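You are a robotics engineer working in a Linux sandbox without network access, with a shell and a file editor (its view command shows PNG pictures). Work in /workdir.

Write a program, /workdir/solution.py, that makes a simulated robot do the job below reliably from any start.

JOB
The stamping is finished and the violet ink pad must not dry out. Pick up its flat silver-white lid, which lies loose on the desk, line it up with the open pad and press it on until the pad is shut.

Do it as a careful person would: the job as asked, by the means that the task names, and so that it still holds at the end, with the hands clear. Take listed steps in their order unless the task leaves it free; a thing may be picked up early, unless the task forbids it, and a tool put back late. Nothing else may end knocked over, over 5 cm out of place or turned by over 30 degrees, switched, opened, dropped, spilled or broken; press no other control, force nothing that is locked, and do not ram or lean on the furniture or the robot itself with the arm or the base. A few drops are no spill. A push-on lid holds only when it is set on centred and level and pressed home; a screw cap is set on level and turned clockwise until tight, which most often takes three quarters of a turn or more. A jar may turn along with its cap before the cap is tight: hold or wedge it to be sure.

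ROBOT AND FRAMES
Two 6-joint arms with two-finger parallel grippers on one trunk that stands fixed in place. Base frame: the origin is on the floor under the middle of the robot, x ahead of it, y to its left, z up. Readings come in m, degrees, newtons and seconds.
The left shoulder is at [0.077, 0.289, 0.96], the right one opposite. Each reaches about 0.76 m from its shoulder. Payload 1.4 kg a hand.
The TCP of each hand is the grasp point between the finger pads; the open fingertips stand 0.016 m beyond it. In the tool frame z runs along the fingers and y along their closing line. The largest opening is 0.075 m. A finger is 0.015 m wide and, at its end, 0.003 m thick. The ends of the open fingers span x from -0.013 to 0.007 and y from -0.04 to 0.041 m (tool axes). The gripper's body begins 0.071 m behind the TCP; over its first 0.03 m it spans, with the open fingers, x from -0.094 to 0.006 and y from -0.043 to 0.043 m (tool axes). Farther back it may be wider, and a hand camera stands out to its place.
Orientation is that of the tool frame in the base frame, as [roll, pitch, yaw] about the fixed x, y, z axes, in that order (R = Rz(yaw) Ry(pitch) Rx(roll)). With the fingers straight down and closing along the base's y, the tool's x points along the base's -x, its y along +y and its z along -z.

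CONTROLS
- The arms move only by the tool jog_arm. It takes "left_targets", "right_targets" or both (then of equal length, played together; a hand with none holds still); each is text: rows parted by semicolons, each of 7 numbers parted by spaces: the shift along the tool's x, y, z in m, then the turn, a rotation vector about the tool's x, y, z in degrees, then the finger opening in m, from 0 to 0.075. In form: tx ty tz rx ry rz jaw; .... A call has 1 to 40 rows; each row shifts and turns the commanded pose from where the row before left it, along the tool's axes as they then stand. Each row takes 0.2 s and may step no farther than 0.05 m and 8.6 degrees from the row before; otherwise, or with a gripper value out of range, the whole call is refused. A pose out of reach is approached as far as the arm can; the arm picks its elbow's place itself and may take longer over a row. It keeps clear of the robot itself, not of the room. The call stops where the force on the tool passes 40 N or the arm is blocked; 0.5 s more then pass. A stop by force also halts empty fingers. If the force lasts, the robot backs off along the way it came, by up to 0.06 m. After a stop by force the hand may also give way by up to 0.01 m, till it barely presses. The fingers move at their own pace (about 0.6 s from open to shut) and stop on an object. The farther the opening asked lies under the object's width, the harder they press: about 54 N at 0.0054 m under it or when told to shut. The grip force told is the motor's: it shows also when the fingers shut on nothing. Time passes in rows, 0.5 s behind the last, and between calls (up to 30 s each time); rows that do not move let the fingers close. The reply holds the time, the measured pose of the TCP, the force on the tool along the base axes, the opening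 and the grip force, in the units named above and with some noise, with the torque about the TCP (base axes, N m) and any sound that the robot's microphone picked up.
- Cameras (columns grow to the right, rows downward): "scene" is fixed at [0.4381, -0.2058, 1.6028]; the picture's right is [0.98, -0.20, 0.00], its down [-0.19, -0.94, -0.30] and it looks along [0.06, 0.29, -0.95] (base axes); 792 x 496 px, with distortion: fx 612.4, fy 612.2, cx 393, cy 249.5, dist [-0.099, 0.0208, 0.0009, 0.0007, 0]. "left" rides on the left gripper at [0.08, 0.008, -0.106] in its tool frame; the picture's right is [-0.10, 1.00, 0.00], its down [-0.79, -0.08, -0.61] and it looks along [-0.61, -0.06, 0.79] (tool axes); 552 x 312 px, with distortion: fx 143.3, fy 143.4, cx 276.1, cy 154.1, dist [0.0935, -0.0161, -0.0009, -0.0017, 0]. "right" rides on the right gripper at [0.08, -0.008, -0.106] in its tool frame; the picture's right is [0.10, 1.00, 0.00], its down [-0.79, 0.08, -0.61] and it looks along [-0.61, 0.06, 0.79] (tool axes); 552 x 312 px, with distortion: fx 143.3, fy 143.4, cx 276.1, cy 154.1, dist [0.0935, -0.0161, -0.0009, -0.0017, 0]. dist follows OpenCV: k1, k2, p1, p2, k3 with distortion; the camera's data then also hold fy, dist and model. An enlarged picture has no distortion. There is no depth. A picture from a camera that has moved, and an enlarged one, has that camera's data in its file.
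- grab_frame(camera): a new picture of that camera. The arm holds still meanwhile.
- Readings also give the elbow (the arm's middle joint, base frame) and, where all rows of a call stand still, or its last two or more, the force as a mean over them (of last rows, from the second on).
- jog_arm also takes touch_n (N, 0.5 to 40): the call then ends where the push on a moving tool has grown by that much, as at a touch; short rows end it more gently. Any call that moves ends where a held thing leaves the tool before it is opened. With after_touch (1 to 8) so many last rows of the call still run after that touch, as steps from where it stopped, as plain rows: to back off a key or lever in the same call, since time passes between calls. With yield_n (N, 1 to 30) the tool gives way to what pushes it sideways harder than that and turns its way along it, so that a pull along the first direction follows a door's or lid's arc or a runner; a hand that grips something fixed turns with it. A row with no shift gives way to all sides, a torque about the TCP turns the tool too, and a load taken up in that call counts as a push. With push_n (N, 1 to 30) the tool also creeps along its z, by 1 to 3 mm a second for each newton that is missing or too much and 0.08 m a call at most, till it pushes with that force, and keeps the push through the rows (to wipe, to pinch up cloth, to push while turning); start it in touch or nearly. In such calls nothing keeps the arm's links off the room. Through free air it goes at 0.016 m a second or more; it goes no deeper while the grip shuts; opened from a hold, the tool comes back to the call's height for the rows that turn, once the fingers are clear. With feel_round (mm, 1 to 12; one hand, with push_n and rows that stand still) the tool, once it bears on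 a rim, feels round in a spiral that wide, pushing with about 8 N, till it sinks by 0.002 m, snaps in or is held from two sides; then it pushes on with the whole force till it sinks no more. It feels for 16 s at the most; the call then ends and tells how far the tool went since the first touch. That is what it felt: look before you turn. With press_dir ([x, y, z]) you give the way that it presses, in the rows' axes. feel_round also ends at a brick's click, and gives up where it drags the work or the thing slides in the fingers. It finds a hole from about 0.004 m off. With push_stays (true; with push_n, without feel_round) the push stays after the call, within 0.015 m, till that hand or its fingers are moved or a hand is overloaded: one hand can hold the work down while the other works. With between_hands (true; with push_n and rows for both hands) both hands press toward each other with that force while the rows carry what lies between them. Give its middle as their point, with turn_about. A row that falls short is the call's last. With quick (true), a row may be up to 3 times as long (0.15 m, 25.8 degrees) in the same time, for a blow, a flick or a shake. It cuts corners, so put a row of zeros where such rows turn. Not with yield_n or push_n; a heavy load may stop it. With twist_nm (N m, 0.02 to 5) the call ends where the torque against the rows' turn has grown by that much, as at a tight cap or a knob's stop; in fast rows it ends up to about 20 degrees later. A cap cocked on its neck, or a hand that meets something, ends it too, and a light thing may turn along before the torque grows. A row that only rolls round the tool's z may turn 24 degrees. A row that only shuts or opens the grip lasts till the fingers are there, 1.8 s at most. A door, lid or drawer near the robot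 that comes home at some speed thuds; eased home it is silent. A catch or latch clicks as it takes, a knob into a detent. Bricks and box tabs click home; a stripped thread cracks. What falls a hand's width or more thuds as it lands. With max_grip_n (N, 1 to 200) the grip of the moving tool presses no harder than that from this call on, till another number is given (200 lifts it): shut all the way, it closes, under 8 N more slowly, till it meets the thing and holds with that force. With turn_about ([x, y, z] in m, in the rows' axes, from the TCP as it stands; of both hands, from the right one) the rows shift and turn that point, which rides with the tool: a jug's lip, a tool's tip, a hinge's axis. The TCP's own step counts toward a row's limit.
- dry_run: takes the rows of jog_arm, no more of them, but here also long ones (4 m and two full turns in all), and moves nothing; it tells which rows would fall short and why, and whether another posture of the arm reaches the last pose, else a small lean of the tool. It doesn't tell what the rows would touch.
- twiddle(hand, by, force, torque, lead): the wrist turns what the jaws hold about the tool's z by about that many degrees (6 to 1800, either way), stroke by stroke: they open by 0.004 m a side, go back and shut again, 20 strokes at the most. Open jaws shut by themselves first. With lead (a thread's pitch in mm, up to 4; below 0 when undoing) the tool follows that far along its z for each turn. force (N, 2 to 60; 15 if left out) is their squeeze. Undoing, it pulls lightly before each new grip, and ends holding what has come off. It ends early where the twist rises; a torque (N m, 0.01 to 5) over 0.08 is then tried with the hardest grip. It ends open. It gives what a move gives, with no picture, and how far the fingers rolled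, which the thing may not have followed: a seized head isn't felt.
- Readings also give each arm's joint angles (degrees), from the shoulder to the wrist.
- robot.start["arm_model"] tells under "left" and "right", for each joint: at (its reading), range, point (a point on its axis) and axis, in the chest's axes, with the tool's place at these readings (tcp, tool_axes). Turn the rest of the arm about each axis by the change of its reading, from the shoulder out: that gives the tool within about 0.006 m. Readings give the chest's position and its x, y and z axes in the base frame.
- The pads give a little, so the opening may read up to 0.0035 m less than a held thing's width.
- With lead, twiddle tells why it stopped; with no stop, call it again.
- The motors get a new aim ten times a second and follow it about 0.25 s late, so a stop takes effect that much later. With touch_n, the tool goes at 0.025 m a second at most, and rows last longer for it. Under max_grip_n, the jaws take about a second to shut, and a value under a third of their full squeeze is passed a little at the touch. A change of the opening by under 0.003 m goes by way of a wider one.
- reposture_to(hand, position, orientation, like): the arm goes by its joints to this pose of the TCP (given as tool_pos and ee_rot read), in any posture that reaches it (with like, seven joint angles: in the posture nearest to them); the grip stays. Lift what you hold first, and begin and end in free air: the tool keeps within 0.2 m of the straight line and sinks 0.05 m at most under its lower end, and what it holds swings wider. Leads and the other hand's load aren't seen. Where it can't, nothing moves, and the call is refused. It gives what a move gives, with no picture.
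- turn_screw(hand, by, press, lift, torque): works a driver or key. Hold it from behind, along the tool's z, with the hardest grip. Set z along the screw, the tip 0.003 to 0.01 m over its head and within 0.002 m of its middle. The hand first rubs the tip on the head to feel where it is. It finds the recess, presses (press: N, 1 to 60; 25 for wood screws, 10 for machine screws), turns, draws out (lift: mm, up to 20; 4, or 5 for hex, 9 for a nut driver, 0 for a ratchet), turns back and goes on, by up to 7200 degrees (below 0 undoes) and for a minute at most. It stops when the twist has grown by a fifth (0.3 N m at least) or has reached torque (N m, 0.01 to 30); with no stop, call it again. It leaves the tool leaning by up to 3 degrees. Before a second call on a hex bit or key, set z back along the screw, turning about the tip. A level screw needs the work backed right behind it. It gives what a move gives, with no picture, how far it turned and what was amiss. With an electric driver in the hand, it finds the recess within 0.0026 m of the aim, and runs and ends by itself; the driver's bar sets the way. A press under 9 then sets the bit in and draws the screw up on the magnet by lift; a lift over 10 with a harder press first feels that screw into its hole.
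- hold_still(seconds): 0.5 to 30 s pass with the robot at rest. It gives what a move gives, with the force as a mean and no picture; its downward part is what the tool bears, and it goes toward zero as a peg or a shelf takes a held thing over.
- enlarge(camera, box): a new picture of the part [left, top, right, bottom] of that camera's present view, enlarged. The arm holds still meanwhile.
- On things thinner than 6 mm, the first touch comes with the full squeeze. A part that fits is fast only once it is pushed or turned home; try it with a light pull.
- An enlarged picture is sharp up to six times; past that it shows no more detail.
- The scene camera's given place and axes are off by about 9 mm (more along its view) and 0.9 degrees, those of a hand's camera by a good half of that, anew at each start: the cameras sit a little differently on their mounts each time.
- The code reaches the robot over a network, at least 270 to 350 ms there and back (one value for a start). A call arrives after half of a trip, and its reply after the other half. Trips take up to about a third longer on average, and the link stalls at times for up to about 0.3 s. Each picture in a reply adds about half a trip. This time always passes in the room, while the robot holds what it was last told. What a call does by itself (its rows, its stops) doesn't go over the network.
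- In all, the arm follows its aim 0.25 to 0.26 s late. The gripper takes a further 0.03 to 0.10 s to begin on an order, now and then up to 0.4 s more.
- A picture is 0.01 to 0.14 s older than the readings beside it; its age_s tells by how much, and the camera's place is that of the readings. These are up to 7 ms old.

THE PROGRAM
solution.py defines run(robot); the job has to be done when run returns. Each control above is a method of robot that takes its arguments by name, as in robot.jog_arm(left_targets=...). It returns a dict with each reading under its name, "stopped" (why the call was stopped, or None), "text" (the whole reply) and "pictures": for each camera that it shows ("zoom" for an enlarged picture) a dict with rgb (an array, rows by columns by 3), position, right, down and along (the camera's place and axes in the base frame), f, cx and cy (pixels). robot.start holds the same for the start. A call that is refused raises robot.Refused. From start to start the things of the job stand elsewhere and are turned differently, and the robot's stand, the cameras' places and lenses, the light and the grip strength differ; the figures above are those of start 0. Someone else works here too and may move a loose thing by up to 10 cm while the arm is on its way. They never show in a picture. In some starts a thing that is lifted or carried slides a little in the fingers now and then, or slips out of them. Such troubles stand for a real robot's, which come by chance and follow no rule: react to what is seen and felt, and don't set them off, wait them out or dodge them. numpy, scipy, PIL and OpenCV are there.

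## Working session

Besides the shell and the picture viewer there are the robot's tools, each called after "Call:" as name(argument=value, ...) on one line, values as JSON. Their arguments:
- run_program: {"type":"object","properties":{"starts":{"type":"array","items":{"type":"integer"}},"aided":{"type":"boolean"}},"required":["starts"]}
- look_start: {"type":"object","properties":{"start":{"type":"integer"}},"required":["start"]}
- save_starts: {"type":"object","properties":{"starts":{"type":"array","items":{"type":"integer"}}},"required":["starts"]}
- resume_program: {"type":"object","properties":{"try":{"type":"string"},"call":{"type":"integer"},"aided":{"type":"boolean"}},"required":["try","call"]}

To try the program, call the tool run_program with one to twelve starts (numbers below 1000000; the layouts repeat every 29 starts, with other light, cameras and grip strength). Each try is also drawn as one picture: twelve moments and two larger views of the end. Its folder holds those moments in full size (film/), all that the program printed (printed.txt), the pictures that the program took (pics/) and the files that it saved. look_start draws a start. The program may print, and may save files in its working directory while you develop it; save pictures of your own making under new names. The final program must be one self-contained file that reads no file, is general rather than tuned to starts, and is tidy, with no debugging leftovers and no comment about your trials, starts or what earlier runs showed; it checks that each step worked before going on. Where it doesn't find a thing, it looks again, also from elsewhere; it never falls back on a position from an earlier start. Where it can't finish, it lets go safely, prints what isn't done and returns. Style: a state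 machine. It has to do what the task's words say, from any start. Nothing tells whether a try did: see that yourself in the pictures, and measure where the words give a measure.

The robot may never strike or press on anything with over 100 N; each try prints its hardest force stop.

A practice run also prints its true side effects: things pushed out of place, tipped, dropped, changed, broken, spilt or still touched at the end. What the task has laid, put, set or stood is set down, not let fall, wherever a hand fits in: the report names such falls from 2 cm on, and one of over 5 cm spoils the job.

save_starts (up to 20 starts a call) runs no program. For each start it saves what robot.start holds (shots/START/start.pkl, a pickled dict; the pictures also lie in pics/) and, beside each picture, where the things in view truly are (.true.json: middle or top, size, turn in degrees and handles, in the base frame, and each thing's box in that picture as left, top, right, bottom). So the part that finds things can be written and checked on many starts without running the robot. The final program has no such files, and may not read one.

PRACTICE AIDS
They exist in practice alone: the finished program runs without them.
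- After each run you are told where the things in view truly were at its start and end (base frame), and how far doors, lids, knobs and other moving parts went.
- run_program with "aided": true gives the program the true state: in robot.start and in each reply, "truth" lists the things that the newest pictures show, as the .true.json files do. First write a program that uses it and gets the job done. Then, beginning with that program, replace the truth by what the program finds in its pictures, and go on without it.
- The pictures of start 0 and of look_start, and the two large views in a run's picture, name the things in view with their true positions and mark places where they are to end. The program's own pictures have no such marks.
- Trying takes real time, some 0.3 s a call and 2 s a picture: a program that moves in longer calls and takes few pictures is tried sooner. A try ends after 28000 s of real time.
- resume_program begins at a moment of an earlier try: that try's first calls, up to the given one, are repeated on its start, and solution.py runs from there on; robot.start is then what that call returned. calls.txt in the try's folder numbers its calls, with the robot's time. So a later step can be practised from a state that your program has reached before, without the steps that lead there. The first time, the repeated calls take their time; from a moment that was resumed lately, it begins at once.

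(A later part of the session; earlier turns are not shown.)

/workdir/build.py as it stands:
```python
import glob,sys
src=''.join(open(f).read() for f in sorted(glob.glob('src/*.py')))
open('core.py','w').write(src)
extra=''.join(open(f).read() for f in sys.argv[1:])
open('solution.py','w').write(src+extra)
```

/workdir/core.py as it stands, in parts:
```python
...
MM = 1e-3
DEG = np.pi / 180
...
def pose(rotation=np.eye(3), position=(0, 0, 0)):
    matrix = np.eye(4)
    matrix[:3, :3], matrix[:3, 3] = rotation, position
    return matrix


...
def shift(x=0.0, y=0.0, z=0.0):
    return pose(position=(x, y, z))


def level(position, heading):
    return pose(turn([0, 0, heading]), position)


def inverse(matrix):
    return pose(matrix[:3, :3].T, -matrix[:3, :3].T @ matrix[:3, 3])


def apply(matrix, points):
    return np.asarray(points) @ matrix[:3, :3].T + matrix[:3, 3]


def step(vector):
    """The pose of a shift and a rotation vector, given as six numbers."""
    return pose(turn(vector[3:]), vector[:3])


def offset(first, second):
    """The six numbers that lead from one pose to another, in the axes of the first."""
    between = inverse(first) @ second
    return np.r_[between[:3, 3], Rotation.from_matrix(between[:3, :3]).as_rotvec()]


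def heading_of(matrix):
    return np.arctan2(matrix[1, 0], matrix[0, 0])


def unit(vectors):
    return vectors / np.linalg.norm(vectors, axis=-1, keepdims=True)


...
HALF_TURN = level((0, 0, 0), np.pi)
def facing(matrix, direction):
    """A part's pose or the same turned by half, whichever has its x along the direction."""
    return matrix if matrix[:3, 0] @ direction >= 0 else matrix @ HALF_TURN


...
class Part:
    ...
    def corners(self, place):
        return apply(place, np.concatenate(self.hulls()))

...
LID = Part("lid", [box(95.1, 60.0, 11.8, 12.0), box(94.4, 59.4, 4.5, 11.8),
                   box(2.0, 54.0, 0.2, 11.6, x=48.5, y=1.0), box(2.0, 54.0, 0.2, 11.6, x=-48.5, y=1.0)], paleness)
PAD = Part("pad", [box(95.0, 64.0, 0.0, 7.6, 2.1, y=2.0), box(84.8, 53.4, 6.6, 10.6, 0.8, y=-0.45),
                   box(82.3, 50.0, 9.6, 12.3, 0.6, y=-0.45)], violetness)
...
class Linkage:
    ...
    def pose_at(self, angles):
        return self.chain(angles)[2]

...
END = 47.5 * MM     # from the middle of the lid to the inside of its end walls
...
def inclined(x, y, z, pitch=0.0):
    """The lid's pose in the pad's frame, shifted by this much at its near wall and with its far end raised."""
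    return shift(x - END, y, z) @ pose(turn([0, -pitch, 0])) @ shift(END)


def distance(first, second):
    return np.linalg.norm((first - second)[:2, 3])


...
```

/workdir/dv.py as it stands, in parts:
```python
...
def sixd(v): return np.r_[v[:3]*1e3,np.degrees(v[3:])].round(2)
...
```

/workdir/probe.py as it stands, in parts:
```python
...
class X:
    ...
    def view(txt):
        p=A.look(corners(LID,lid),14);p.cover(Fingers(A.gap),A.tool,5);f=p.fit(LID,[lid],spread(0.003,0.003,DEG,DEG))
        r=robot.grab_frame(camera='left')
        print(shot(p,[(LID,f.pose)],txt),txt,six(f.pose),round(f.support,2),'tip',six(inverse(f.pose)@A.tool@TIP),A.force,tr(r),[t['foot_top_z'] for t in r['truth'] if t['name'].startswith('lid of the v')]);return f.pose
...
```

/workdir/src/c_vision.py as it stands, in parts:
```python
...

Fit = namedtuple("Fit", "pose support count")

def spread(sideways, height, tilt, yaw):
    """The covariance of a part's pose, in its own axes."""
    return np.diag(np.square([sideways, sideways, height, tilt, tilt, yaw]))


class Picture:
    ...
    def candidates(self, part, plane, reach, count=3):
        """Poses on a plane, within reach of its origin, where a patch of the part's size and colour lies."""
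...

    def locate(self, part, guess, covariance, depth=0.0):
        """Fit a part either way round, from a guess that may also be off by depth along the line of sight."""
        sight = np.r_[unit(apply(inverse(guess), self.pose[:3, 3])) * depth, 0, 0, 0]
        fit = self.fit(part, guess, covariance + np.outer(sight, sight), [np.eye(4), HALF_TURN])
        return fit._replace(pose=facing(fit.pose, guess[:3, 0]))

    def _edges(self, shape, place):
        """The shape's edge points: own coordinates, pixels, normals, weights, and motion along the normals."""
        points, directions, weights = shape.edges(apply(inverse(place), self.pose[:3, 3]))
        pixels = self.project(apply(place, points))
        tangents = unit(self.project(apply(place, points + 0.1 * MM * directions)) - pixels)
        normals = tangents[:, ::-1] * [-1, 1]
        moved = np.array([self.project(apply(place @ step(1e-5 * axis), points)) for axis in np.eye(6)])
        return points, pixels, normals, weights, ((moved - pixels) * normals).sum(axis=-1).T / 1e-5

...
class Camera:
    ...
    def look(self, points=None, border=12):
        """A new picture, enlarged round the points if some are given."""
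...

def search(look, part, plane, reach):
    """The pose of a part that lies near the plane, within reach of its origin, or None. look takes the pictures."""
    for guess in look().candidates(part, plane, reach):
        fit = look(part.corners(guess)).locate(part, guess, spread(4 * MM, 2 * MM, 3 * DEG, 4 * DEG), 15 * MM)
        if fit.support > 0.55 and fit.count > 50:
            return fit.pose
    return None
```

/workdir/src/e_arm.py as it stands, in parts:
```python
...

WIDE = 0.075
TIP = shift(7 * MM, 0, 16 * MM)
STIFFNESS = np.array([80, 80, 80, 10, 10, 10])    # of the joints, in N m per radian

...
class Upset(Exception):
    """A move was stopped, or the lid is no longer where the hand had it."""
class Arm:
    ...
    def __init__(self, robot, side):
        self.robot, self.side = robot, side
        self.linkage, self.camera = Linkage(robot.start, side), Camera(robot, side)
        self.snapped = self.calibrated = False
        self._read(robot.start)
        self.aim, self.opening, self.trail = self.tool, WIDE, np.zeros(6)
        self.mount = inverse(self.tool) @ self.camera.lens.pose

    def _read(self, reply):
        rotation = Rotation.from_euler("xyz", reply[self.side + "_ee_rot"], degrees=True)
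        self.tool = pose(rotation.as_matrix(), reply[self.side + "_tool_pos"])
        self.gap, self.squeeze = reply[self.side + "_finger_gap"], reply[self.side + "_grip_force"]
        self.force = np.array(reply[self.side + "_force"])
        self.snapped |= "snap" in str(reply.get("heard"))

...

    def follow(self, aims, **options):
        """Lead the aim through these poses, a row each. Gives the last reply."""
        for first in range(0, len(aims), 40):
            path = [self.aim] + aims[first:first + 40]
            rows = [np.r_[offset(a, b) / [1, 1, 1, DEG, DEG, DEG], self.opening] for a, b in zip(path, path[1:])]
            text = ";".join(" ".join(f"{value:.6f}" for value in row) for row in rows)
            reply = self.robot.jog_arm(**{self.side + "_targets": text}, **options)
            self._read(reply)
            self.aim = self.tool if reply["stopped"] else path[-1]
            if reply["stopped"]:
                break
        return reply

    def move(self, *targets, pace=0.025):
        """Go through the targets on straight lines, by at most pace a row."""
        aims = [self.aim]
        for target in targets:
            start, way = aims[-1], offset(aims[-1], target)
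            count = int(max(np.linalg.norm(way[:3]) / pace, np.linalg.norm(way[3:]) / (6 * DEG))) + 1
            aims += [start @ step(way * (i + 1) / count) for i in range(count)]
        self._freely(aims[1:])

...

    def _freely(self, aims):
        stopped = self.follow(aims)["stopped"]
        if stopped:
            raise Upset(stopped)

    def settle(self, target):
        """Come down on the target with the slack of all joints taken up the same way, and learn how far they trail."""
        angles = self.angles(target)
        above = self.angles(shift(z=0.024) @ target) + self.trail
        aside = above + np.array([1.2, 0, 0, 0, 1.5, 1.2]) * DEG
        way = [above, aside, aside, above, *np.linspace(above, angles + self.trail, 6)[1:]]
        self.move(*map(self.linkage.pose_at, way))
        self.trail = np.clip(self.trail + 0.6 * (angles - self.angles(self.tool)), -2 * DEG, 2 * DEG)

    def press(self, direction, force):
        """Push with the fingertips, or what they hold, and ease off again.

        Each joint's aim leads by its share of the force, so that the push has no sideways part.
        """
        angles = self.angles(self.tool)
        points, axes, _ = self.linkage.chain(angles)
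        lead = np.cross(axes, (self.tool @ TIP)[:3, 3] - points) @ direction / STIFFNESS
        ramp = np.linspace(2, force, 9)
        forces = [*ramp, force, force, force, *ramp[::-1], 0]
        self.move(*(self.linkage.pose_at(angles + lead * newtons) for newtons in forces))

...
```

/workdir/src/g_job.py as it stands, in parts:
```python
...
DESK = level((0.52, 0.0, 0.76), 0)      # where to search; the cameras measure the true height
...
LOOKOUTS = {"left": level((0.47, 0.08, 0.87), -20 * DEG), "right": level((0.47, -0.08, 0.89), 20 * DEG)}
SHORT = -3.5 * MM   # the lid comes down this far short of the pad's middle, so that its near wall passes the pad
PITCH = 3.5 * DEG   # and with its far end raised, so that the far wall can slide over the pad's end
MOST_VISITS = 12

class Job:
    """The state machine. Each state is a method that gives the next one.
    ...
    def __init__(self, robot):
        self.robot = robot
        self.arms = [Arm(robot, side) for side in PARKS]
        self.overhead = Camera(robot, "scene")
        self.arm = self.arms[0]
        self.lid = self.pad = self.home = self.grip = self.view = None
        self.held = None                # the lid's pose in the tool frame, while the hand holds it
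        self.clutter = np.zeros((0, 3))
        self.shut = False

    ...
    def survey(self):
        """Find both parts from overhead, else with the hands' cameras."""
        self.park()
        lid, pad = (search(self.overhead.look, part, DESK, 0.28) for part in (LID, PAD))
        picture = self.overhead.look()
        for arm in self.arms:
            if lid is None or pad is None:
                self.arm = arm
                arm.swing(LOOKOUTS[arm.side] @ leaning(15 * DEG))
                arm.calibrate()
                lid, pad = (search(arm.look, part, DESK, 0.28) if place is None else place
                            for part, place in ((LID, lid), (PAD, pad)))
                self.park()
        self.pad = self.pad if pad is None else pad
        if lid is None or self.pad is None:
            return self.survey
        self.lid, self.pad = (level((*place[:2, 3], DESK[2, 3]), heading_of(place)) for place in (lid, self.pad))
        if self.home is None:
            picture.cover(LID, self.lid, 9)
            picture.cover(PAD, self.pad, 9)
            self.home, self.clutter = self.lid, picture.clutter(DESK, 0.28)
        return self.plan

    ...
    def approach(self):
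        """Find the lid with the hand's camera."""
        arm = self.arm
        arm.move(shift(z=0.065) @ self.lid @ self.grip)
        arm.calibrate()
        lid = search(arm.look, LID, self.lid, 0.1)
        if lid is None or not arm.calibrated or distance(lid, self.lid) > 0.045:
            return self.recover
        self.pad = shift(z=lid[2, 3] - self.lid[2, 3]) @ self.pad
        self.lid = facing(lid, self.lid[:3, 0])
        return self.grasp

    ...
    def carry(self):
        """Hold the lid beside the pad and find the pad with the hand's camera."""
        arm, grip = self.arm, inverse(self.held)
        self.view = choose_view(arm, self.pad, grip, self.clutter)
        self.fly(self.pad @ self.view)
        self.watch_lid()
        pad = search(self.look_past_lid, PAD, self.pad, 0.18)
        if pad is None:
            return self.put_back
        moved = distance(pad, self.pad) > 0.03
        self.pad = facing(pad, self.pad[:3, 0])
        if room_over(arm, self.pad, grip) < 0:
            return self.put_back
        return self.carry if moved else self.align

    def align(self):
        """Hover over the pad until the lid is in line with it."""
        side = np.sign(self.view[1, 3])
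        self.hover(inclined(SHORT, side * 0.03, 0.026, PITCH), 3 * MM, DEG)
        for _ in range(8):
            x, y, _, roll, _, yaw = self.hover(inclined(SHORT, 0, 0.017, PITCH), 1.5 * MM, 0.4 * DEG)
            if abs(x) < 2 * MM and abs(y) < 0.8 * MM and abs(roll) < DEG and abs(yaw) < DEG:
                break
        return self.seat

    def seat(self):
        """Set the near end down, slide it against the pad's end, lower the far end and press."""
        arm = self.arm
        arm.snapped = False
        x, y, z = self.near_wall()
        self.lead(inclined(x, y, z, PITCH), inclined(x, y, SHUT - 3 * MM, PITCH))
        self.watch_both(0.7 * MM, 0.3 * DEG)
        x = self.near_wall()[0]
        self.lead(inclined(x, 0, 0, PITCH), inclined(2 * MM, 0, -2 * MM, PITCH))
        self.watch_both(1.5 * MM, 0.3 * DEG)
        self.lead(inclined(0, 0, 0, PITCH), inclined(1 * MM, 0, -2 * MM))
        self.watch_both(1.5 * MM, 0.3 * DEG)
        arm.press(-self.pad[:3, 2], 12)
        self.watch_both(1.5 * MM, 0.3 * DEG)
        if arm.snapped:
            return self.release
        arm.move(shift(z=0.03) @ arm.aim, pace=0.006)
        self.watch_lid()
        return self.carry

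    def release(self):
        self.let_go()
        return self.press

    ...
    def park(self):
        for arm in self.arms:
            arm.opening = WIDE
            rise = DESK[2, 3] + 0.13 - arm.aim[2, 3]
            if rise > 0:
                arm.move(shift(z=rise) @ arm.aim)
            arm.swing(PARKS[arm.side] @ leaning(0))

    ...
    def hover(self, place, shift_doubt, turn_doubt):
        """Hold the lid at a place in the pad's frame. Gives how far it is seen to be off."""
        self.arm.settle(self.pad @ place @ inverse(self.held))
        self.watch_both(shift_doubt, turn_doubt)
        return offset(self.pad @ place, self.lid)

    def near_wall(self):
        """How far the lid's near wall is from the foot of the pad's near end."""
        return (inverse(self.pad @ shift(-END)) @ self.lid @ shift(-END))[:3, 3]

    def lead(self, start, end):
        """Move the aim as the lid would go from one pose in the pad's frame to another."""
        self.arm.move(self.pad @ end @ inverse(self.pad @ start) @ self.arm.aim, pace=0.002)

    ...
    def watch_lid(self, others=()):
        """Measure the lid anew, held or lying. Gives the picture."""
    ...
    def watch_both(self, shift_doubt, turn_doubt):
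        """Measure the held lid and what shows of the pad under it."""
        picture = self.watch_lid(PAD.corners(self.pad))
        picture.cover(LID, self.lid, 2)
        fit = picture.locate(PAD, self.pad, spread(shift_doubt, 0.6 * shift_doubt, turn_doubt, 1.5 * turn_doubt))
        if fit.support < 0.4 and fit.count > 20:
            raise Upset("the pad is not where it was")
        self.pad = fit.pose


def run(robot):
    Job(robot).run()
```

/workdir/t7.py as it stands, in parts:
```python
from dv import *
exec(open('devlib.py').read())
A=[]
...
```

```bash
cd /workdir && python3 - <<'E'
s=open('src/e_arm.py').read()
i=s.index('    def follow(');j=s.index('    def move(')
s=s[:i]+'''    def follow(self, aims, **options):
        """Lead the aim through these poses, a row each. What a row loses by rounding goes into the next."""
        for first in range(0, len(aims), 40):
            aim, rows = self.aim, []
            for target in aims[first:first + 40]:
                row = np.round(offset(aim, target) / ROW_UNITS, 1)
                aim = aim @ step(row * ROW_UNITS)
                rows.append(" ".join(f"{value:.4f}" for value in (*row[:3] * MM, *row[3:], self.opening)))
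            reply = self.robot.jog_arm(**{self.side + "_targets": ";".join(rows)}, **options)
            self._read(reply)
            self.aim = self.tool if reply["stopped"] else aim
            if reply["stopped"]:
                raise Upset(reply["stopped"])

'''+s[j:]
s=s.replace("self._freely(aims[1:])","self.follow(aims[1:])")
i=s.index('    def _freely(');j=s.index('    def settle(')
s=s[:i]+s[j:]
s=s.replace("STIFFNESS =","ROW_UNITS = np.array([MM, MM, MM, DEG, DEG, DEG])\nSTIFFNESS =")
open('src/e_arm.py','w').write(s)
E
python3 build.py probe2.py
```

```text
(no output)
```

Call:
run_program(starts=[39], aided=true)

```text
start 39: the program ran to its end; ended at 648 s after 163 calls; force stops 0; side effects: none; picture: runs/014_start39/film.png
truly, at the start (base frame, m): violet ink pad middle [0.535, -0.032, 0.766], turned -85.0 degrees; lid of the violet ink pad middle [0.48, 0.08, 0.766], turned -90.0 degrees; teal smile stamp middle [0.503, -0.123, 0.782], turned -90.0 degrees; cover of the teal stamp middle [0.503, -0.123, 0.763], turned -90.0 degrees; pink wink stamp middle [0.538, -0.115, 0.782], turned -50.0 degrees; cover of the pink stamp middle [0.538, -0.115, 0.763], turned -50.0 degrees; cream heart stamp middle [0.571, -0.109, 0.782], turned -100.0 degrees; cover of the cream stamp middle [0.571, -0.109, 0.763], turned -100.0 degrees; half stamped sheet middle [0.523, -0.241, 0.76], its own corners [[0.363, -0.155, 0.76], [0.389, -0.364, 0.76], [0.684, -0.327, 0.76], [0.658, -0.119, 0.761]], 100% lying open
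truly, at the end (base frame, m): violet ink pad middle [0.535, -0.032, 0.766], turned -85.0 degrees; lid of the violet ink pad middle [0.48, 0.08, 0.766], turned -90.0 degrees; teal smile stamp middle [0.503, -0.123, 0.782], turned -90.0 degrees; pink wink stamp middle [0.538, -0.115, 0.782], turned -50.0 degrees; cover of the teal stamp middle [0.503, -0.123, 0.763], turned -90.0 degrees; cover of the pink stamp middle [0.538, -0.115, 0.763], turned -50.0 degrees; cream heart stamp middle [0.571, -0.109, 0.782], turned -100.0 degrees; cover of the cream stamp middle [0.571, -0.109, 0.763], turned -100.0 degrees; half stamped sheet middle [0.523, -0.241, 0.76], its own corners [[0.363, -0.155, 0.76], [0.389, -0.364, 0.76], [0.684, -0.327, 0.76], [0.658, -0.119, 0.761]], 100% lying open
dq [-0.6  3.8 -1.6 -2.3 -0.3 -0.5]
old sd [0.9 0.5 0.6] lag [-0.26  0.71 -0.48 -0.43 -0.34 -0.35] [0.08 0.33 0.59 0.37 0.07 0.11] step slow [ 0.5 -0.2  1.9] [0.9 0.2 1. ] fast [ 0.4 -0.4  1.6] [1.1 0.9 0.3]
merge6 sd [0.4 0.4 0.6] lag [-0.28  0.81 -0.56 -0.38 -0.38 -0.36] [0.08 0.16 0.37 0.26 0.24 0.16] step slow [ 0.7 -0.2  1.6] [1.3 0.4 1. ] fast [ 0.7 -0.2  1.1] [0.7 0.9 1.1]
ease12 sd [1.  0.5 1. ] lag [-0.35  0.81 -0.53 -0.19 -0.58 -0.36] [0.06 0.33 0.47 0.3  0.13 0.09] step slow [-0.8  0.4  1.5] [1.  0.6 1.1] fast [-0.   0.2  0.1] [0.9 0.7 1.1]
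ease30 sd [0.3 0.3 0.9] lag [-0.34  0.89 -0.57 -0.23 -0.54 -0.35] [0.06 0.22 0.28 0.25 0.14 0.14] step slow [ 0.3 -0.1  0.8] [0.2 0.7 1.6] fast [ 0.   0.3 -0.5] [0.3 0.5 0.8]
lin30 sd [0.8 0.6 0.9] lag [-0.33  0.86 -0.32 -0.32 -0.58 -0.38] [0.1  0.19 0.35 0.28 0.18 0.16] step slow [-1.3  0.4 -1.1] [0.9 0.4 0.6] fast [-0.4  0.4 -1. ] [0.6 0.5 1.6]
dq [ 1.   3.   0.5 -3.8  0.4  1. ]
old sd [1.  1.1 1.4] lag [ 0.23  0.83 -0.07 -0.32  0.36  0.37] [0.08 0.14 0.21 0.28 0.1  0.1 ] step slow [-0.7 -0.8 -0.7] [1.  0.4 0.1] fast [-0.2  0.2  0.4] [0.5 0.2 1. ]
merge6 sd [0.5 0.4 1. ] lag [ 0.26  0.78 -0.05 -0.23  0.38  0.27] [0.09 0.2  0.2  0.16 0.17 0.14] step slow [-0.4 -0.2  0.4] [0.8 0.4 1.4] fast [-0.5 -0.9 -0.4] [0.8 0.7 0.4]
ease12 sd [0.8 0.9 1.7] lag [ 0.27  0.65  0.12 -0.53  0.39  0.31] [0.09 0.16 0.15 0.26 0.18 0.15] step slow [-0.6 -0.2 -0. ] [0.4 0.7 1.3] fast [ 0.4 -0.4  0.7] [0.4 0.7 0.5]
ease30 sd [0.7 0.3 1. ] lag [ 0.3   0.73  0.01 -0.36  0.52  0.36] [0.08 0.11 0.14 0.18 0.13 0.12] step slow [ 0.3 -0.6 -0. ] [0.4 0.2 1.9] fast [-0.3 -0.3  0.9] [0.6 0.5 0.9]
lin30 sd [0.6 0.6 1.2] lag [ 0.26  0.73  0.11 -0.36  0.48  0.37] [0.08 0.18 0.19 0.26 0.19 0.1 ] step slow [ 0.  -0.1  0.6] [0.4 0.5 1.3] fast [-0.4 -0.5  0.7] [0.7 0.4 1.1]
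```

```bash
cd /workdir && python3 - <<'E'
s=open('src/e_arm.py').read()
i=s.index('    def settle(');j=s.index('    def press(')
s=s[:i]+'''    def settle(self, target, slope=DOWN):
        """Come down a slope on the target with the slack of all joints taken up, and learn how far they trail."""
        angles, above = self.angles(target), self.angles(shift(*slope * -0.024) @ target)
        reverse = (SLACK * self.sense * (angles - above) < -SLACK * 0.15 * DEG)
        self.sense, self.trail = np.where(reverse, -self.sense, self.sense), np.where(reverse, -self.trail, self.trail)
        aside, halfway = above - self.sense * SLACK, (above + angles) / 2
        way = [above, aside, *np.linspace(aside, halfway, 4), *np.linspace(halfway, angles, 5)[1:]]
        self.move(*(self.linkage.pose_at(stage + self.trail) for stage in way))
        self.trail = np.clip(self.trail + 0.6 * (angles - self.angles(self.tool)), -2 * DEG, 2 * DEG)

'''+s[j:]
s=s.replace("STIFFNESS =","SLACK = np.array([1.2, 0, 0, 0, 1.5, 1.2]) * DEG     # more than that of the joints which a descent leaves at rest\nSTIFFNESS =")
s=s.replace("WIDE = 0.075","WIDE = 0.075\nDOWN = np.array([0, 0, -1.0])")
s=s.replace("self.aim, self.opening, self.trail = self.tool, WIDE, np.zeros(6)","self.aim, self.opening = self.tool, WIDE\n        self.trail, self.sense = np.zeros(6), -np.ones(6)")
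open('src/e_arm.py','w').write(s)

s=open('src/c_vision.py').read()
i=s.index('    def locate(');j=s.index('    def _edges(')
s=s[:i]+'''    def locate(self, part, guess, covariance, way=None):
        """Fit a part whose own x points this way, or either way. Gives the fit faced as the guess is."""
        turns = [turned for turned in (np.eye(4), HALF_TURN) if way is None or (guess @ turned)[:3, 0] @ way >= 0]
        fit = self.fit(part, guess, covariance, turns)
        return fit._replace(pose=facing(fit.pose, guess[:3, 0]), way=fit.pose[:3, 0])

'''+s[j:]
s=s.replace('Fit = namedtuple("Fit", "pose support count")','Fit = namedtuple("Fit", "pose support count way", defaults=[None])')
i=s.index('def search(')
s=s[:i]+'''def search(look, part, plane, reach, way=None):
    """The fit of a part that lies near the plane, within reach of its origin, or None. look takes the pictures."""
    for guess in look().candidates(part, plane, reach):
        picture = look(part.corners(guess))
        depth = np.r_[unit(apply(inverse(guess), picture.pose[:3, 3])) * 15 * MM, 0, 0, 0]
        fit = picture.locate(part, guess, spread(4 * MM, 2 * MM, 3 * DEG, 4 * DEG) + np.outer(depth, depth), way)
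        if fit.support > 0.55 and fit.count > 50:
            return fit
    return None
'''
open('src/c_vision.py','w').write(s)

s=open('src/g_job.py').read()
s=s.replace('''SHORT = -3.5 * MM   # the lid comes down this far short of the pad's middle, so that its near wall passes the pad
PITCH = 3.5 * DEG   # and with its far end raised, so that the far wall can slide over the pad's end
''','''# The lid comes down a slope, a little short and with its near end a little low. So its near wall
# passes the pad's end, and its far wall slides on the pad's ledge until it drops over the other end.
SLOPE = np.array([0.5, 0, -1])
PITCH = 1.1 * DEG
LANDING = np.array([-1.8, 0, 5.8]) * MM     # where the near wall is when the far one meets the ledge
''')
s=s.replace("self.lid = self.pad = self.home = self.grip = self.view = None","self.lid = self.pad = self.home = self.grip = self.view = None\n        self.pad_way = None             # where the pad's own x points: its tray is off its middle")
s=s.replace('''                lid, pad = (search(arm.look, part, DESK, 0.28) if place is None else place
                            for part, place in ((LID, lid), (PAD, pad)))
                self.park()
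        self.pad = self.pad if pad is None else pad
        if lid is None or self.pad is None:
            return self.survey
        self.lid, self.pad = (level((*place[:2, 3], DESK[2, 3]), heading_of(place)) for place in (lid, self.pad))
''','''                lid, pad = lid or search(arm.look, LID, DESK, 0.28), pad or search(arm.look, PAD, DESK, 0.28)
                self.park()
        if pad:
            self.pad, self.pad_way = pad.pose, pad.way
        if lid is None or self.pad is None:
            return self.survey
        self.lid, self.pad = (level((*place[:2, 3], DESK[2, 3]), heading_of(place)) for place in (lid.pose, self.pad))
''')
s=s.replace('''distance(lid, self.lid) > 0.045:
            return self.recover
        self.pad = shift(z=lid[2, 3] - self.lid[2, 3]) @ self.pad
        self.lid = facing(lid, self.lid[:3, 0])''','''distance(lid.pose, self.lid) > 0.045:
            return self.recover
        self.pad = shift(z=lid.pose[2, 3] - self.lid[2, 3]) @ self.pad
        self.lid = facing(lid.pose, self.lid[:3, 0])''')
s=s.replace("PAD, self.pad, 0.18)","PAD, self.pad, 0.18, self.pad_way)").replace("moved = distance(pad, self.pad) > 0.03\n        self.pad = facing(pad, self.pad[:3, 0])","moved = distance(pad.pose, self.pad) > 0.03\n        self.pad = facing(pad.pose, self.pad[:3, 0])")
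i=s.index('    def align(');j=s.index('    def release(')
s=s[:i]+'''    def align(self):
        """Hover over the pad until the lid is in line with it."""
        hover = inclined(*LANDING - SLOPE * 9 * MM, PITCH)
        self.hover(shift(0, np.sign(self.view[1, 3]) * 0.03, 0.012) @ hover, 3 * MM, DEG)
        for _ in range(10):
            miss = self.hover(hover, 1.2 * MM, 0.4 * DEG)
            if (abs(miss) < np.array([2.0, 0.7, 3.0, 0.7, 0.6, 0.7]) * ROW_UNITS).all():
                break
        return self.seat

    def seat(self):
        """Slide the lid into its place, level it and press."""
        arm = self.arm
        arm.snapped = False
        x, y, z = self.near_wall()
        self.lead(*(inclined(*place, PITCH) for place in ((x, 0, z), LANDING, LANDING + SLOPE * 6 * MM)))
        self.watch_lid()
        self.lead(inclined(0, 0, 0, PITCH), inclined(1 * MM, 0, -1 * MM))
        self.watch_lid()
        if not TRIAL(self):
            arm.press(-self.pad[:3, 2], 12)
        if arm.snapped:
            return self.release
        arm.move(shift(z=0.03) @ arm.aim, pace=0.006)
        self.watch_lid()
        return self.carry

'''+s[j:]
s=s.replace("self.arm.settle(self.pad @ place @ inverse(self.held))","self.arm.settle(self.pad @ place @ inverse(self.held), self.pad[:3, :3] @ SLOPE)")
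s=s.replace('''    def lead(self, start, end):
        """Move the aim as the lid would go from one pose in the pad's frame to another."""
        self.arm.move(self.pad @ end @ inverse(self.pad @ start) @ self.arm.aim, pace=0.002)''','''    def lead(self, start, *stages):
        """Move the aim as the lid would go from one pose in the pad's frame through others."""
        self.arm.move(*(self.pad @ stage @ inverse(self.pad @ start) @ self.arm.aim for stage in stages), pace=0.002)''')
s=s.replace("fit = picture.locate(PAD, self.pad, spread(shift_doubt, 0.6 * shift_doubt, turn_doubt, 1.5 * turn_doubt))","doubt = spread(shift_doubt, 0.6 * shift_doubt, turn_doubt, 1.5 * turn_doubt)\n        fit = picture.locate(PAD, self.pad, doubt, self.pad_way)")
open('src/g_job.py','w').write(s)

s=open('devlib.py').read()
s=s.replace("def run(robot):",'''def rel():
    T={t['name']:t for t in D.truth or []}
    try: p=T['violet ink pad'];q=T['lid of the violet ink pad']
    except KeyError: return np.full(4,np.nan),np.full(2,np.nan)
    h=np.radians(p['yaw']+90);P=facing(level(p['centre'],h)@shift(y=-0.0023),D.job.pad[:3,0])
    return np.r_[apply(inverse(P),q['centre'])*1e3,q['tilt']],np.array(p['centre'][:2])*1e3
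_lead=Job.lead;D.row=[];D.trials=0
def _llead(self,*a):
    if not D.row: r,D.p0=rel();D.row.append('hover '+fm(sixd(offset(self.pad@shift(-END),self.lid@shift(-END))))+' true'+fm(r[:3]))
    _lead(self,*a);r,p=rel();D.row.append(fm(r)+' est'+fm(sixd(offset(self.pad,self.arm.tool@self.held))[[0,1,2,4]])+' F%.0f pad%.0f'%(self.arm.force[2],np.linalg.norm(p-D.p0)))
Job.lead=_llead
def TRIAL(self):
    say('TRIAL',' | '.join(D.row));D.row=[];D.trials+=1
    return D.trials<7
def run(robot):''')
s=s.replace("finally: print(' '.join(D.states),'t=%.0f'%D.time)","finally: print(' '.join(D.states).replace('carry align seat','CAS').replace('approach grasp','AG').replace('survey plan','SP'),'t=%.0f'%D.time)")
open('devlib.py','w').write(s)
E
python3 build.py devlib.py && python3 -c "import solution" && rm -f log.txt
```

```text
(no output)
```

Call:
run_program(starts=[8,39,13,22], aided=true)

```text
start 8: the program ran to its end; ended at 739 s after 443 calls; force stops 0; side effects: none; picture: runs/015_start8/film.png
truly, at the start (base frame, m): violet ink pad middle [0.413, -0.049, 0.766], turned 60.0 degrees; lid of the violet ink pad middle [0.48, 0.08, 0.766], turned -90.0 degrees; teal smile stamp middle [0.503, -0.123, 0.782], turned -90.0 degrees; cover of the teal stamp middle [0.503, -0.123, 0.763], turned -90.0 degrees; pink wink stamp middle [0.538, -0.115, 0.782], turned -50.0 degrees; cover of the pink stamp middle [0.538, -0.115, 0.763], turned -50.0 degrees; cream heart stamp middle [0.571, -0.109, 0.782], turned -100.0 degrees; half stamped sheet middle [0.523, -0.241, 0.76], its own corners [[0.363, -0.155, 0.76], [0.389, -0.364, 0.76], [0.684, -0.327, 0.76], [0.658, -0.119, 0.761]], 100% lying open; cover of the cream stamp middle [0.571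, -0.109, 0.763], turned -100.0 degrees
truly, at the end (base frame, m): violet ink pad middle [0.42, -0.056, 0.766], turned 61.0 degrees; lid of the violet ink pad middle [0.474, 0.086, 0.766], turned -89.0 degrees; half stamped sheet middle [0.523, -0.241, 0.76], its own corners [[0.363, -0.155, 0.76], [0.389, -0.364, 0.76], [0.684, -0.327, 0.76], [0.658, -0.119, 0.761]], 100% lying open; teal smile stamp middle [0.503, -0.123, 0.782], turned -90.0 degrees; cover of the teal stamp middle [0.503, -0.123, 0.763], turned -90.0 degrees; pink wink stamp middle [0.538, -0.115, 0.782], turned -50.0 degrees; cover of the pink stamp middle [0.538, -0.115, 0.763], turned -50.0 degrees
Not done: the lid could not be pressed home on the pad.
SP (left tilt 30 along -5 head -30) AG carry put_back SP (left tilt 30 along -5 head -30) AG carry align <the pad is not where it was> recover put_back SP (left tilt 30 along -5 head -30) AG carry align <the pad is not where it was> recover put_back SP (left tilt 30 along -5 head -30) AG carry align <the pad is not where it was> recover put_back SP (left tilt 30 along -5 head -30) AG carry put_back SP (left tilt 30 along -5 head -30) AG carry put_back SP (left tilt 30 along -5 head -30) AG carry align <the pad is not where it was> recover put_back SP (left tilt 30 along -5 head -30) AG carry align <the pad is not where it was> recover put_back SP (left tilt 30 along -5 head -30) AG carry align <the pad is not where it was> recover put_back SP (left tilt 30 along -5 head -30) AG CAS carry put_back SP (left tilt 30 along -5 head -29) AG carry align <the pad is not where it was> recover put_back SP (left tilt 30 along -5 head -29) AG withdraw t=738

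start 39: the program ran to its end; ended at 388 s after 221 calls; force stops 0; side effects: none; picture: runs/015_start39/film.png
truly, at the start (base frame, m): violet ink pad middle [0.535, -0.032, 0.766], turned -85.0 degrees; lid of the violet ink pad middle [0.48, 0.08, 0.766], turned -90.0 degrees; teal smile stamp middle [0.503, -0.123, 0.782], turned -90.0 degrees; cover of the teal stamp middle [0.503, -0.123, 0.763], turned -90.0 degrees; pink wink stamp middle [0.538, -0.115, 0.782], turned -50.0 degrees; cover of the pink stamp middle [0.538, -0.115, 0.763], turned -50.0 degrees; cream heart stamp middle [0.571, -0.109, 0.782], turned -100.0 degrees; cover of the cream stamp middle [0.571, -0.109, 0.763], turned -100.0 degrees; half stamped sheet middle [0.523, -0.241, 0.76], its own corners [[0.363, -0.155, 0.76], [0.389, -0.364, 0.76], [0.684, -0.327, 0.76], [0.658, -0.119, 0.761]], 100% lying open
truly, at the end (base frame, m): violet ink pad middle [0.57, -0.007, 0.766], turned -81.0 degrees; half stamped sheet middle [0.523, -0.241, 0.76], its own corners [[0.363, -0.155, 0.76], [0.389, -0.364, 0.76], [0.684, -0.327, 0.76], [0.658, -0.119, 0.761]], 100% lying open; teal smile stamp middle [0.503, -0.123, 0.782], turned -90.0 degrees; lid of the violet ink pad middle [0.476, 0.071, 0.766], turned -91.0 degrees; cover of the teal stamp middle [0.503, -0.123, 0.763], turned -90.0 degrees; pink wink stamp middle [0.538, -0.115, 0.782], turned -50.0 degrees; cover of the pink stamp middle [0.538, -0.115, 0.763], turned -50.0 degrees
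Not done: the lid could not be pressed home on the pad.
SP (right tilt 30 along -5 head 5) AG CAS CAS CAS CAS CAS CAS CAS CAS CAS CAS CAS CAS withdraw t=388

start 13: the program ran to its end; ended at 631 s after 381 calls; force stops 0; side effects: none; picture: runs/015_start13/film.png
truly, at the start (base frame, m): violet ink pad middle [0.473, -0.007, 0.766], turned -167.0 degrees; lid of the violet ink pad middle [0.53, 0.13, 0.766], turned -90.0 degrees; teal smile stamp middle [0.553, -0.073, 0.782], turned -90.0 degrees; cover of the teal stamp middle [0.553, -0.073, 0.763], turned -90.0 degrees; pink wink stamp middle [0.588, -0.065, 0.782], turned -50.0 degrees; cover of the pink stamp middle [0.588, -0.065, 0.763], turned -50.0 degrees; half stamped sheet middle [0.573, -0.191, 0.76], its own corners [[0.413, -0.105, 0.76], [0.439, -0.314, 0.76], [0.734, -0.277, 0.76], [0.708, -0.069, 0.761]], 100% lying open; cream heart stamp middle [0.621, -0.059, 0.782], turned -100.0 degrees; cover of the cream stamp middle [0.621, -0.059, 0.763], turned -100.0 degrees
truly, at the end (base frame, m): violet ink pad middle [0.497, -0.015, 0.766], turned -154.0 degrees; lid of the violet ink pad middle [0.537, 0.14, 0.766], turned -92.0 degrees
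Not done: the lid could not be pressed home on the pad.
SP (left tilt 30 along -5 head -77) AG CAS carry put_back SP (left tilt 30 along -5 head -79) AG carry put_back SP (left tilt 30 along -5 head -79) AG carry put_back SP (left tilt 30 along -5 head -79) AG carry put_back SP (left tilt 30 along -5 head -79) AG carry put_back SP (left tilt 30 along -5 head -79) AG CAS CAS CAS carry put_back SP (left tilt 30 along -5 head -79) AG carry align <the pad is not where it was> recover put_back SP (left tilt 30 along -5 head -75) AG carry align <the pad is not where it was> recover put_back SP (left tilt 30 along -5 head -64) AG withdraw t=631

start 22: the program ran to its end; ended at 280 s after 194 calls; force stops 0; side effects: none; picture: runs/015_start22/film.png
truly, at the start (base frame, m): violet ink pad middle [0.572, -0.029, 0.766], turned 100.0 degrees; lid of the violet ink pad middle [0.58, 0.08, 0.766], turned -90.0 degrees; teal smile stamp middle [0.603, -0.123, 0.782], turned -90.0 degrees; cover of the teal stamp middle [0.603, -0.123, 0.763], turned -90.0 degrees; pink wink stamp middle [0.638, -0.115, 0.782], turned -50.0 degrees; cover of the pink stamp middle [0.638, -0.115, 0.763], turned -50.0 degrees; half stamped sheet middle [0.623, -0.241, 0.76], its own corners [[0.463, -0.155, 0.76], [0.489, -0.364, 0.76], [0.784, -0.327, 0.76], [0.758, -0.119, 0.761]], 100% lying open; cream heart stamp middle [0.671, -0.109, 0.782], turned -100.0 degrees; cover of the cream stamp middle [0.671, -0.109, 0.763], turned -100.0 degrees
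truly, at the end (base frame, m): violet ink pad middle [0.572, -0.029, 0.766], turned 100.0 degrees
Not done: the lid could not be pressed home on the pad.
SP (left tilt 42 along -30 head 11) approach recover SP (left tilt 42 along -30 head 11) approach recover SP (left tilt 42 along -30 head 11) approach recover SP (left tilt 42 along -30 head 11) approach recover SP (left tilt 42 along -30 head 11) approach recover SP (left tilt 42 along -30 head 11) approach recover SP (left tilt 42 along -30 head 11) approach recover SP (left tilt 42 along -30 head 11) approach recover SP (left tilt 42 along -30 head 11) approach recover SP (left tilt 42 along -30 head 11) approach recover SP (left tilt 42 along -30 head 11) approach recover SP (left tilt 42 along -30 head 11) approach recover withdraw t=280
```

```bash
cd /workdir && for d in runs/015_*; do echo $d; grep TRIAL $d/log.txt | cut -c7-; done
```

```text
runs/015_start13
hover [-6.9 -0.8 14.9 0.0 -1.0 0.1] true[-2.2 1.7 12.0] | [1.5 5.1 11.0 4.0] est[3.8 6.3 12.8 -1.5] F5 pad8 | [1.5 5.1 11.0 4.0] est[9.4 7.7 12.4 -1.4] F4 pad14
hover [-6.8 -0.3 15.0 -0.1 -1.1 0.2] true[-7.6 -0.3 16.0] | [0.6 0.1 6.0 1.0] est[2.7 2.5 4.9 -1.4] F1 pad4 | [-0.3 0.3 5.0 1.0] est[6.4 4.1 4.1 -0.8] F2 pad8
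hover [-5.7 -0.6 14.8 -0.0 -1.1 -0.1] true[-6.4 0.4 16.0] | [-0.2 1.3 7.0 1.0] est[1.3 2.0 6.2 -1.3] F3 pad1 | [-0.4 0.3 7.0 1.0] est[5.0 3.0 5.6 -1.0] F2 pad6
hover [-4.9 -0.6 15.3 -0.1 -1.4 -0.1] true[-5.7 -0.7 17.0] | [0.6 0.2 5.0 2.0] est[0.8 1.3 4.3 -1.5] F2 pad1 | [0.6 0.2 5.0 1.0] est[3.5 2.4 3.7 -0.9] F2 pad4
runs/015_start22
runs/015_start39
hover [-6.4 -0.1 14.9 0.3 -0.8 -0.1] true[-9.1 2.1 18.0] | [-1.1 1.4 7.0 1.0] est[2.3 0.3 5.5 -1.2] F2 pad1 | [0.0 2.3 7.0 0.0] est[4.9 1.3 4.6 -0.7] F2 pad2
hover [-6.4 -0.0 14.1 0.1 -1.0 0.2] true[-7.2 -0.1 16.0] | [-1.1 1.4 8.0 2.0] est[3.4 2.2 7.9 -1.6] F3 pad4 | [-0.1 1.3 8.0 2.0] est[8.6 3.8 7.6 -1.4] F2 pad9
hover [-7.0 0.8 14.1 -0.1 -1.1 -0.3] true[-10.2 1.4 17.0] | [0.0 2.3 7.0 1.0] est[2.8 0.8 5.4 -1.3] F2 pad0 | [0.0 2.3 7.0 1.0] est[6.9 1.7 5.3 -0.7] F2 pad4
hover [-6.1 -0.2 15.6 0.1 -0.7 0.2] true[-8.1 1.0 17.0] | [-0.3 -0.7 6.0 2.0] est[4.0 1.5 5.2 -1.4] F3 pad4 | [0.7 -0.8 6.0 2.0] est[7.8 2.8 5.2 -1.2] F2 pad7
hover [-5.0 0.3 14.7 -0.0 -0.7 -0.0] true[-6.2 0.9 17.0] | [-0.4 -0.7 7.0 2.0] est[3.3 1.6 5.9 -1.3] F2 pad4 | [0.7 0.2 7.0 2.0] est[6.7 2.7 6.1 -0.7] F3 pad7
hover [-5.6 0.2 14.7 -0.1 -1.1 -0.2] true[-6.2 1.0 16.0] | [-0.2 0.3 7.0 2.0] est[4.1 1.1 6.3 -1.7] F2 pad4 | [-0.4 -0.7 7.0 2.0] est[8.0 2.0 6.2 -1.2] F2 pad9
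hover [-4.8 -0.2 14.9 -0.1 -0.9 -0.1] true[-5.3 -0.1 17.0] | [0.6 -0.8 6.0 2.0] est[4.3 1.2 5.6 -1.4] F2 pad4 | [0.6 -0.8 6.0 2.0] est[8.4 2.7 5.2 -1.1] F2 pad9
hover [-6.7 0.0 14.6 -0.0 -0.7 0.1] true[-7.3 0.3 16.0] | [-0.3 0.3 7.0 2.0] est[5.0 1.9 6.4 -1.5] F2 pad5 | [0.7 0.2 7.0 2.0] est[9.4 2.4 6.6 -1.1] F1 pad9
hover [-5.7 0.3 14.7 0.1 -1.1 -0.1] true[-6.2 1.2 16.0] | [-0.5 -0.7 7.0 2.0] est[4.5 1.2 6.4 -1.6] F2 pad5 | [0.7 0.2 7.0 2.0] est[9.3 2.3 5.8 -1.4] F2 pad9
hover [-5.1 0.3 13.7 0.3 -0.8 -0.1] true[-6.2 1.2 16.0] | [-2.1 1.6 8.0 2.0] est[3.9 2.9 7.1 -1.5] F2 pad6 | [-1.4 0.5 8.0 2.0] est[8.4 3.6 6.8 -1.0] F2 pad10
hover [-6.5 -0.5 14.2 -0.0 -0.9 0.1] true[-9.6 -0.1 17.0] | [0.6 0.2 7.0 1.0] est[4.2 0.9 5.3 -1.5] F1 pad1 | [-0.3 0.3 7.0 1.0] est[6.6 1.9 5.0 -1.3] F3 pad5
hover [-6.4 0.2 14.1 0.1 -1.0 0.1] true[-10.0 3.1 18.0] | [-2.0 2.6 7.0 1.0] est[3.5 1.0 4.5 -1.6] F4 pad1 | [-1.0 2.5 7.0 1.0] est[8.7 3.0 4.3 -1.1] F1 pad6
runs/015_start8
hover [-7.6 0.3 16.3 -0.2 -1.0 -0.2] true[-6.3 -1.3 16.0] | [0.0 -2.3 10.0 3.0] est[8.2 -2.9 10.5 -2.0] F4 pad10 | [0.0 -2.3 10.0 3.0] est[13.0 -3.4 9.9 -2.1] F4 pad15
```

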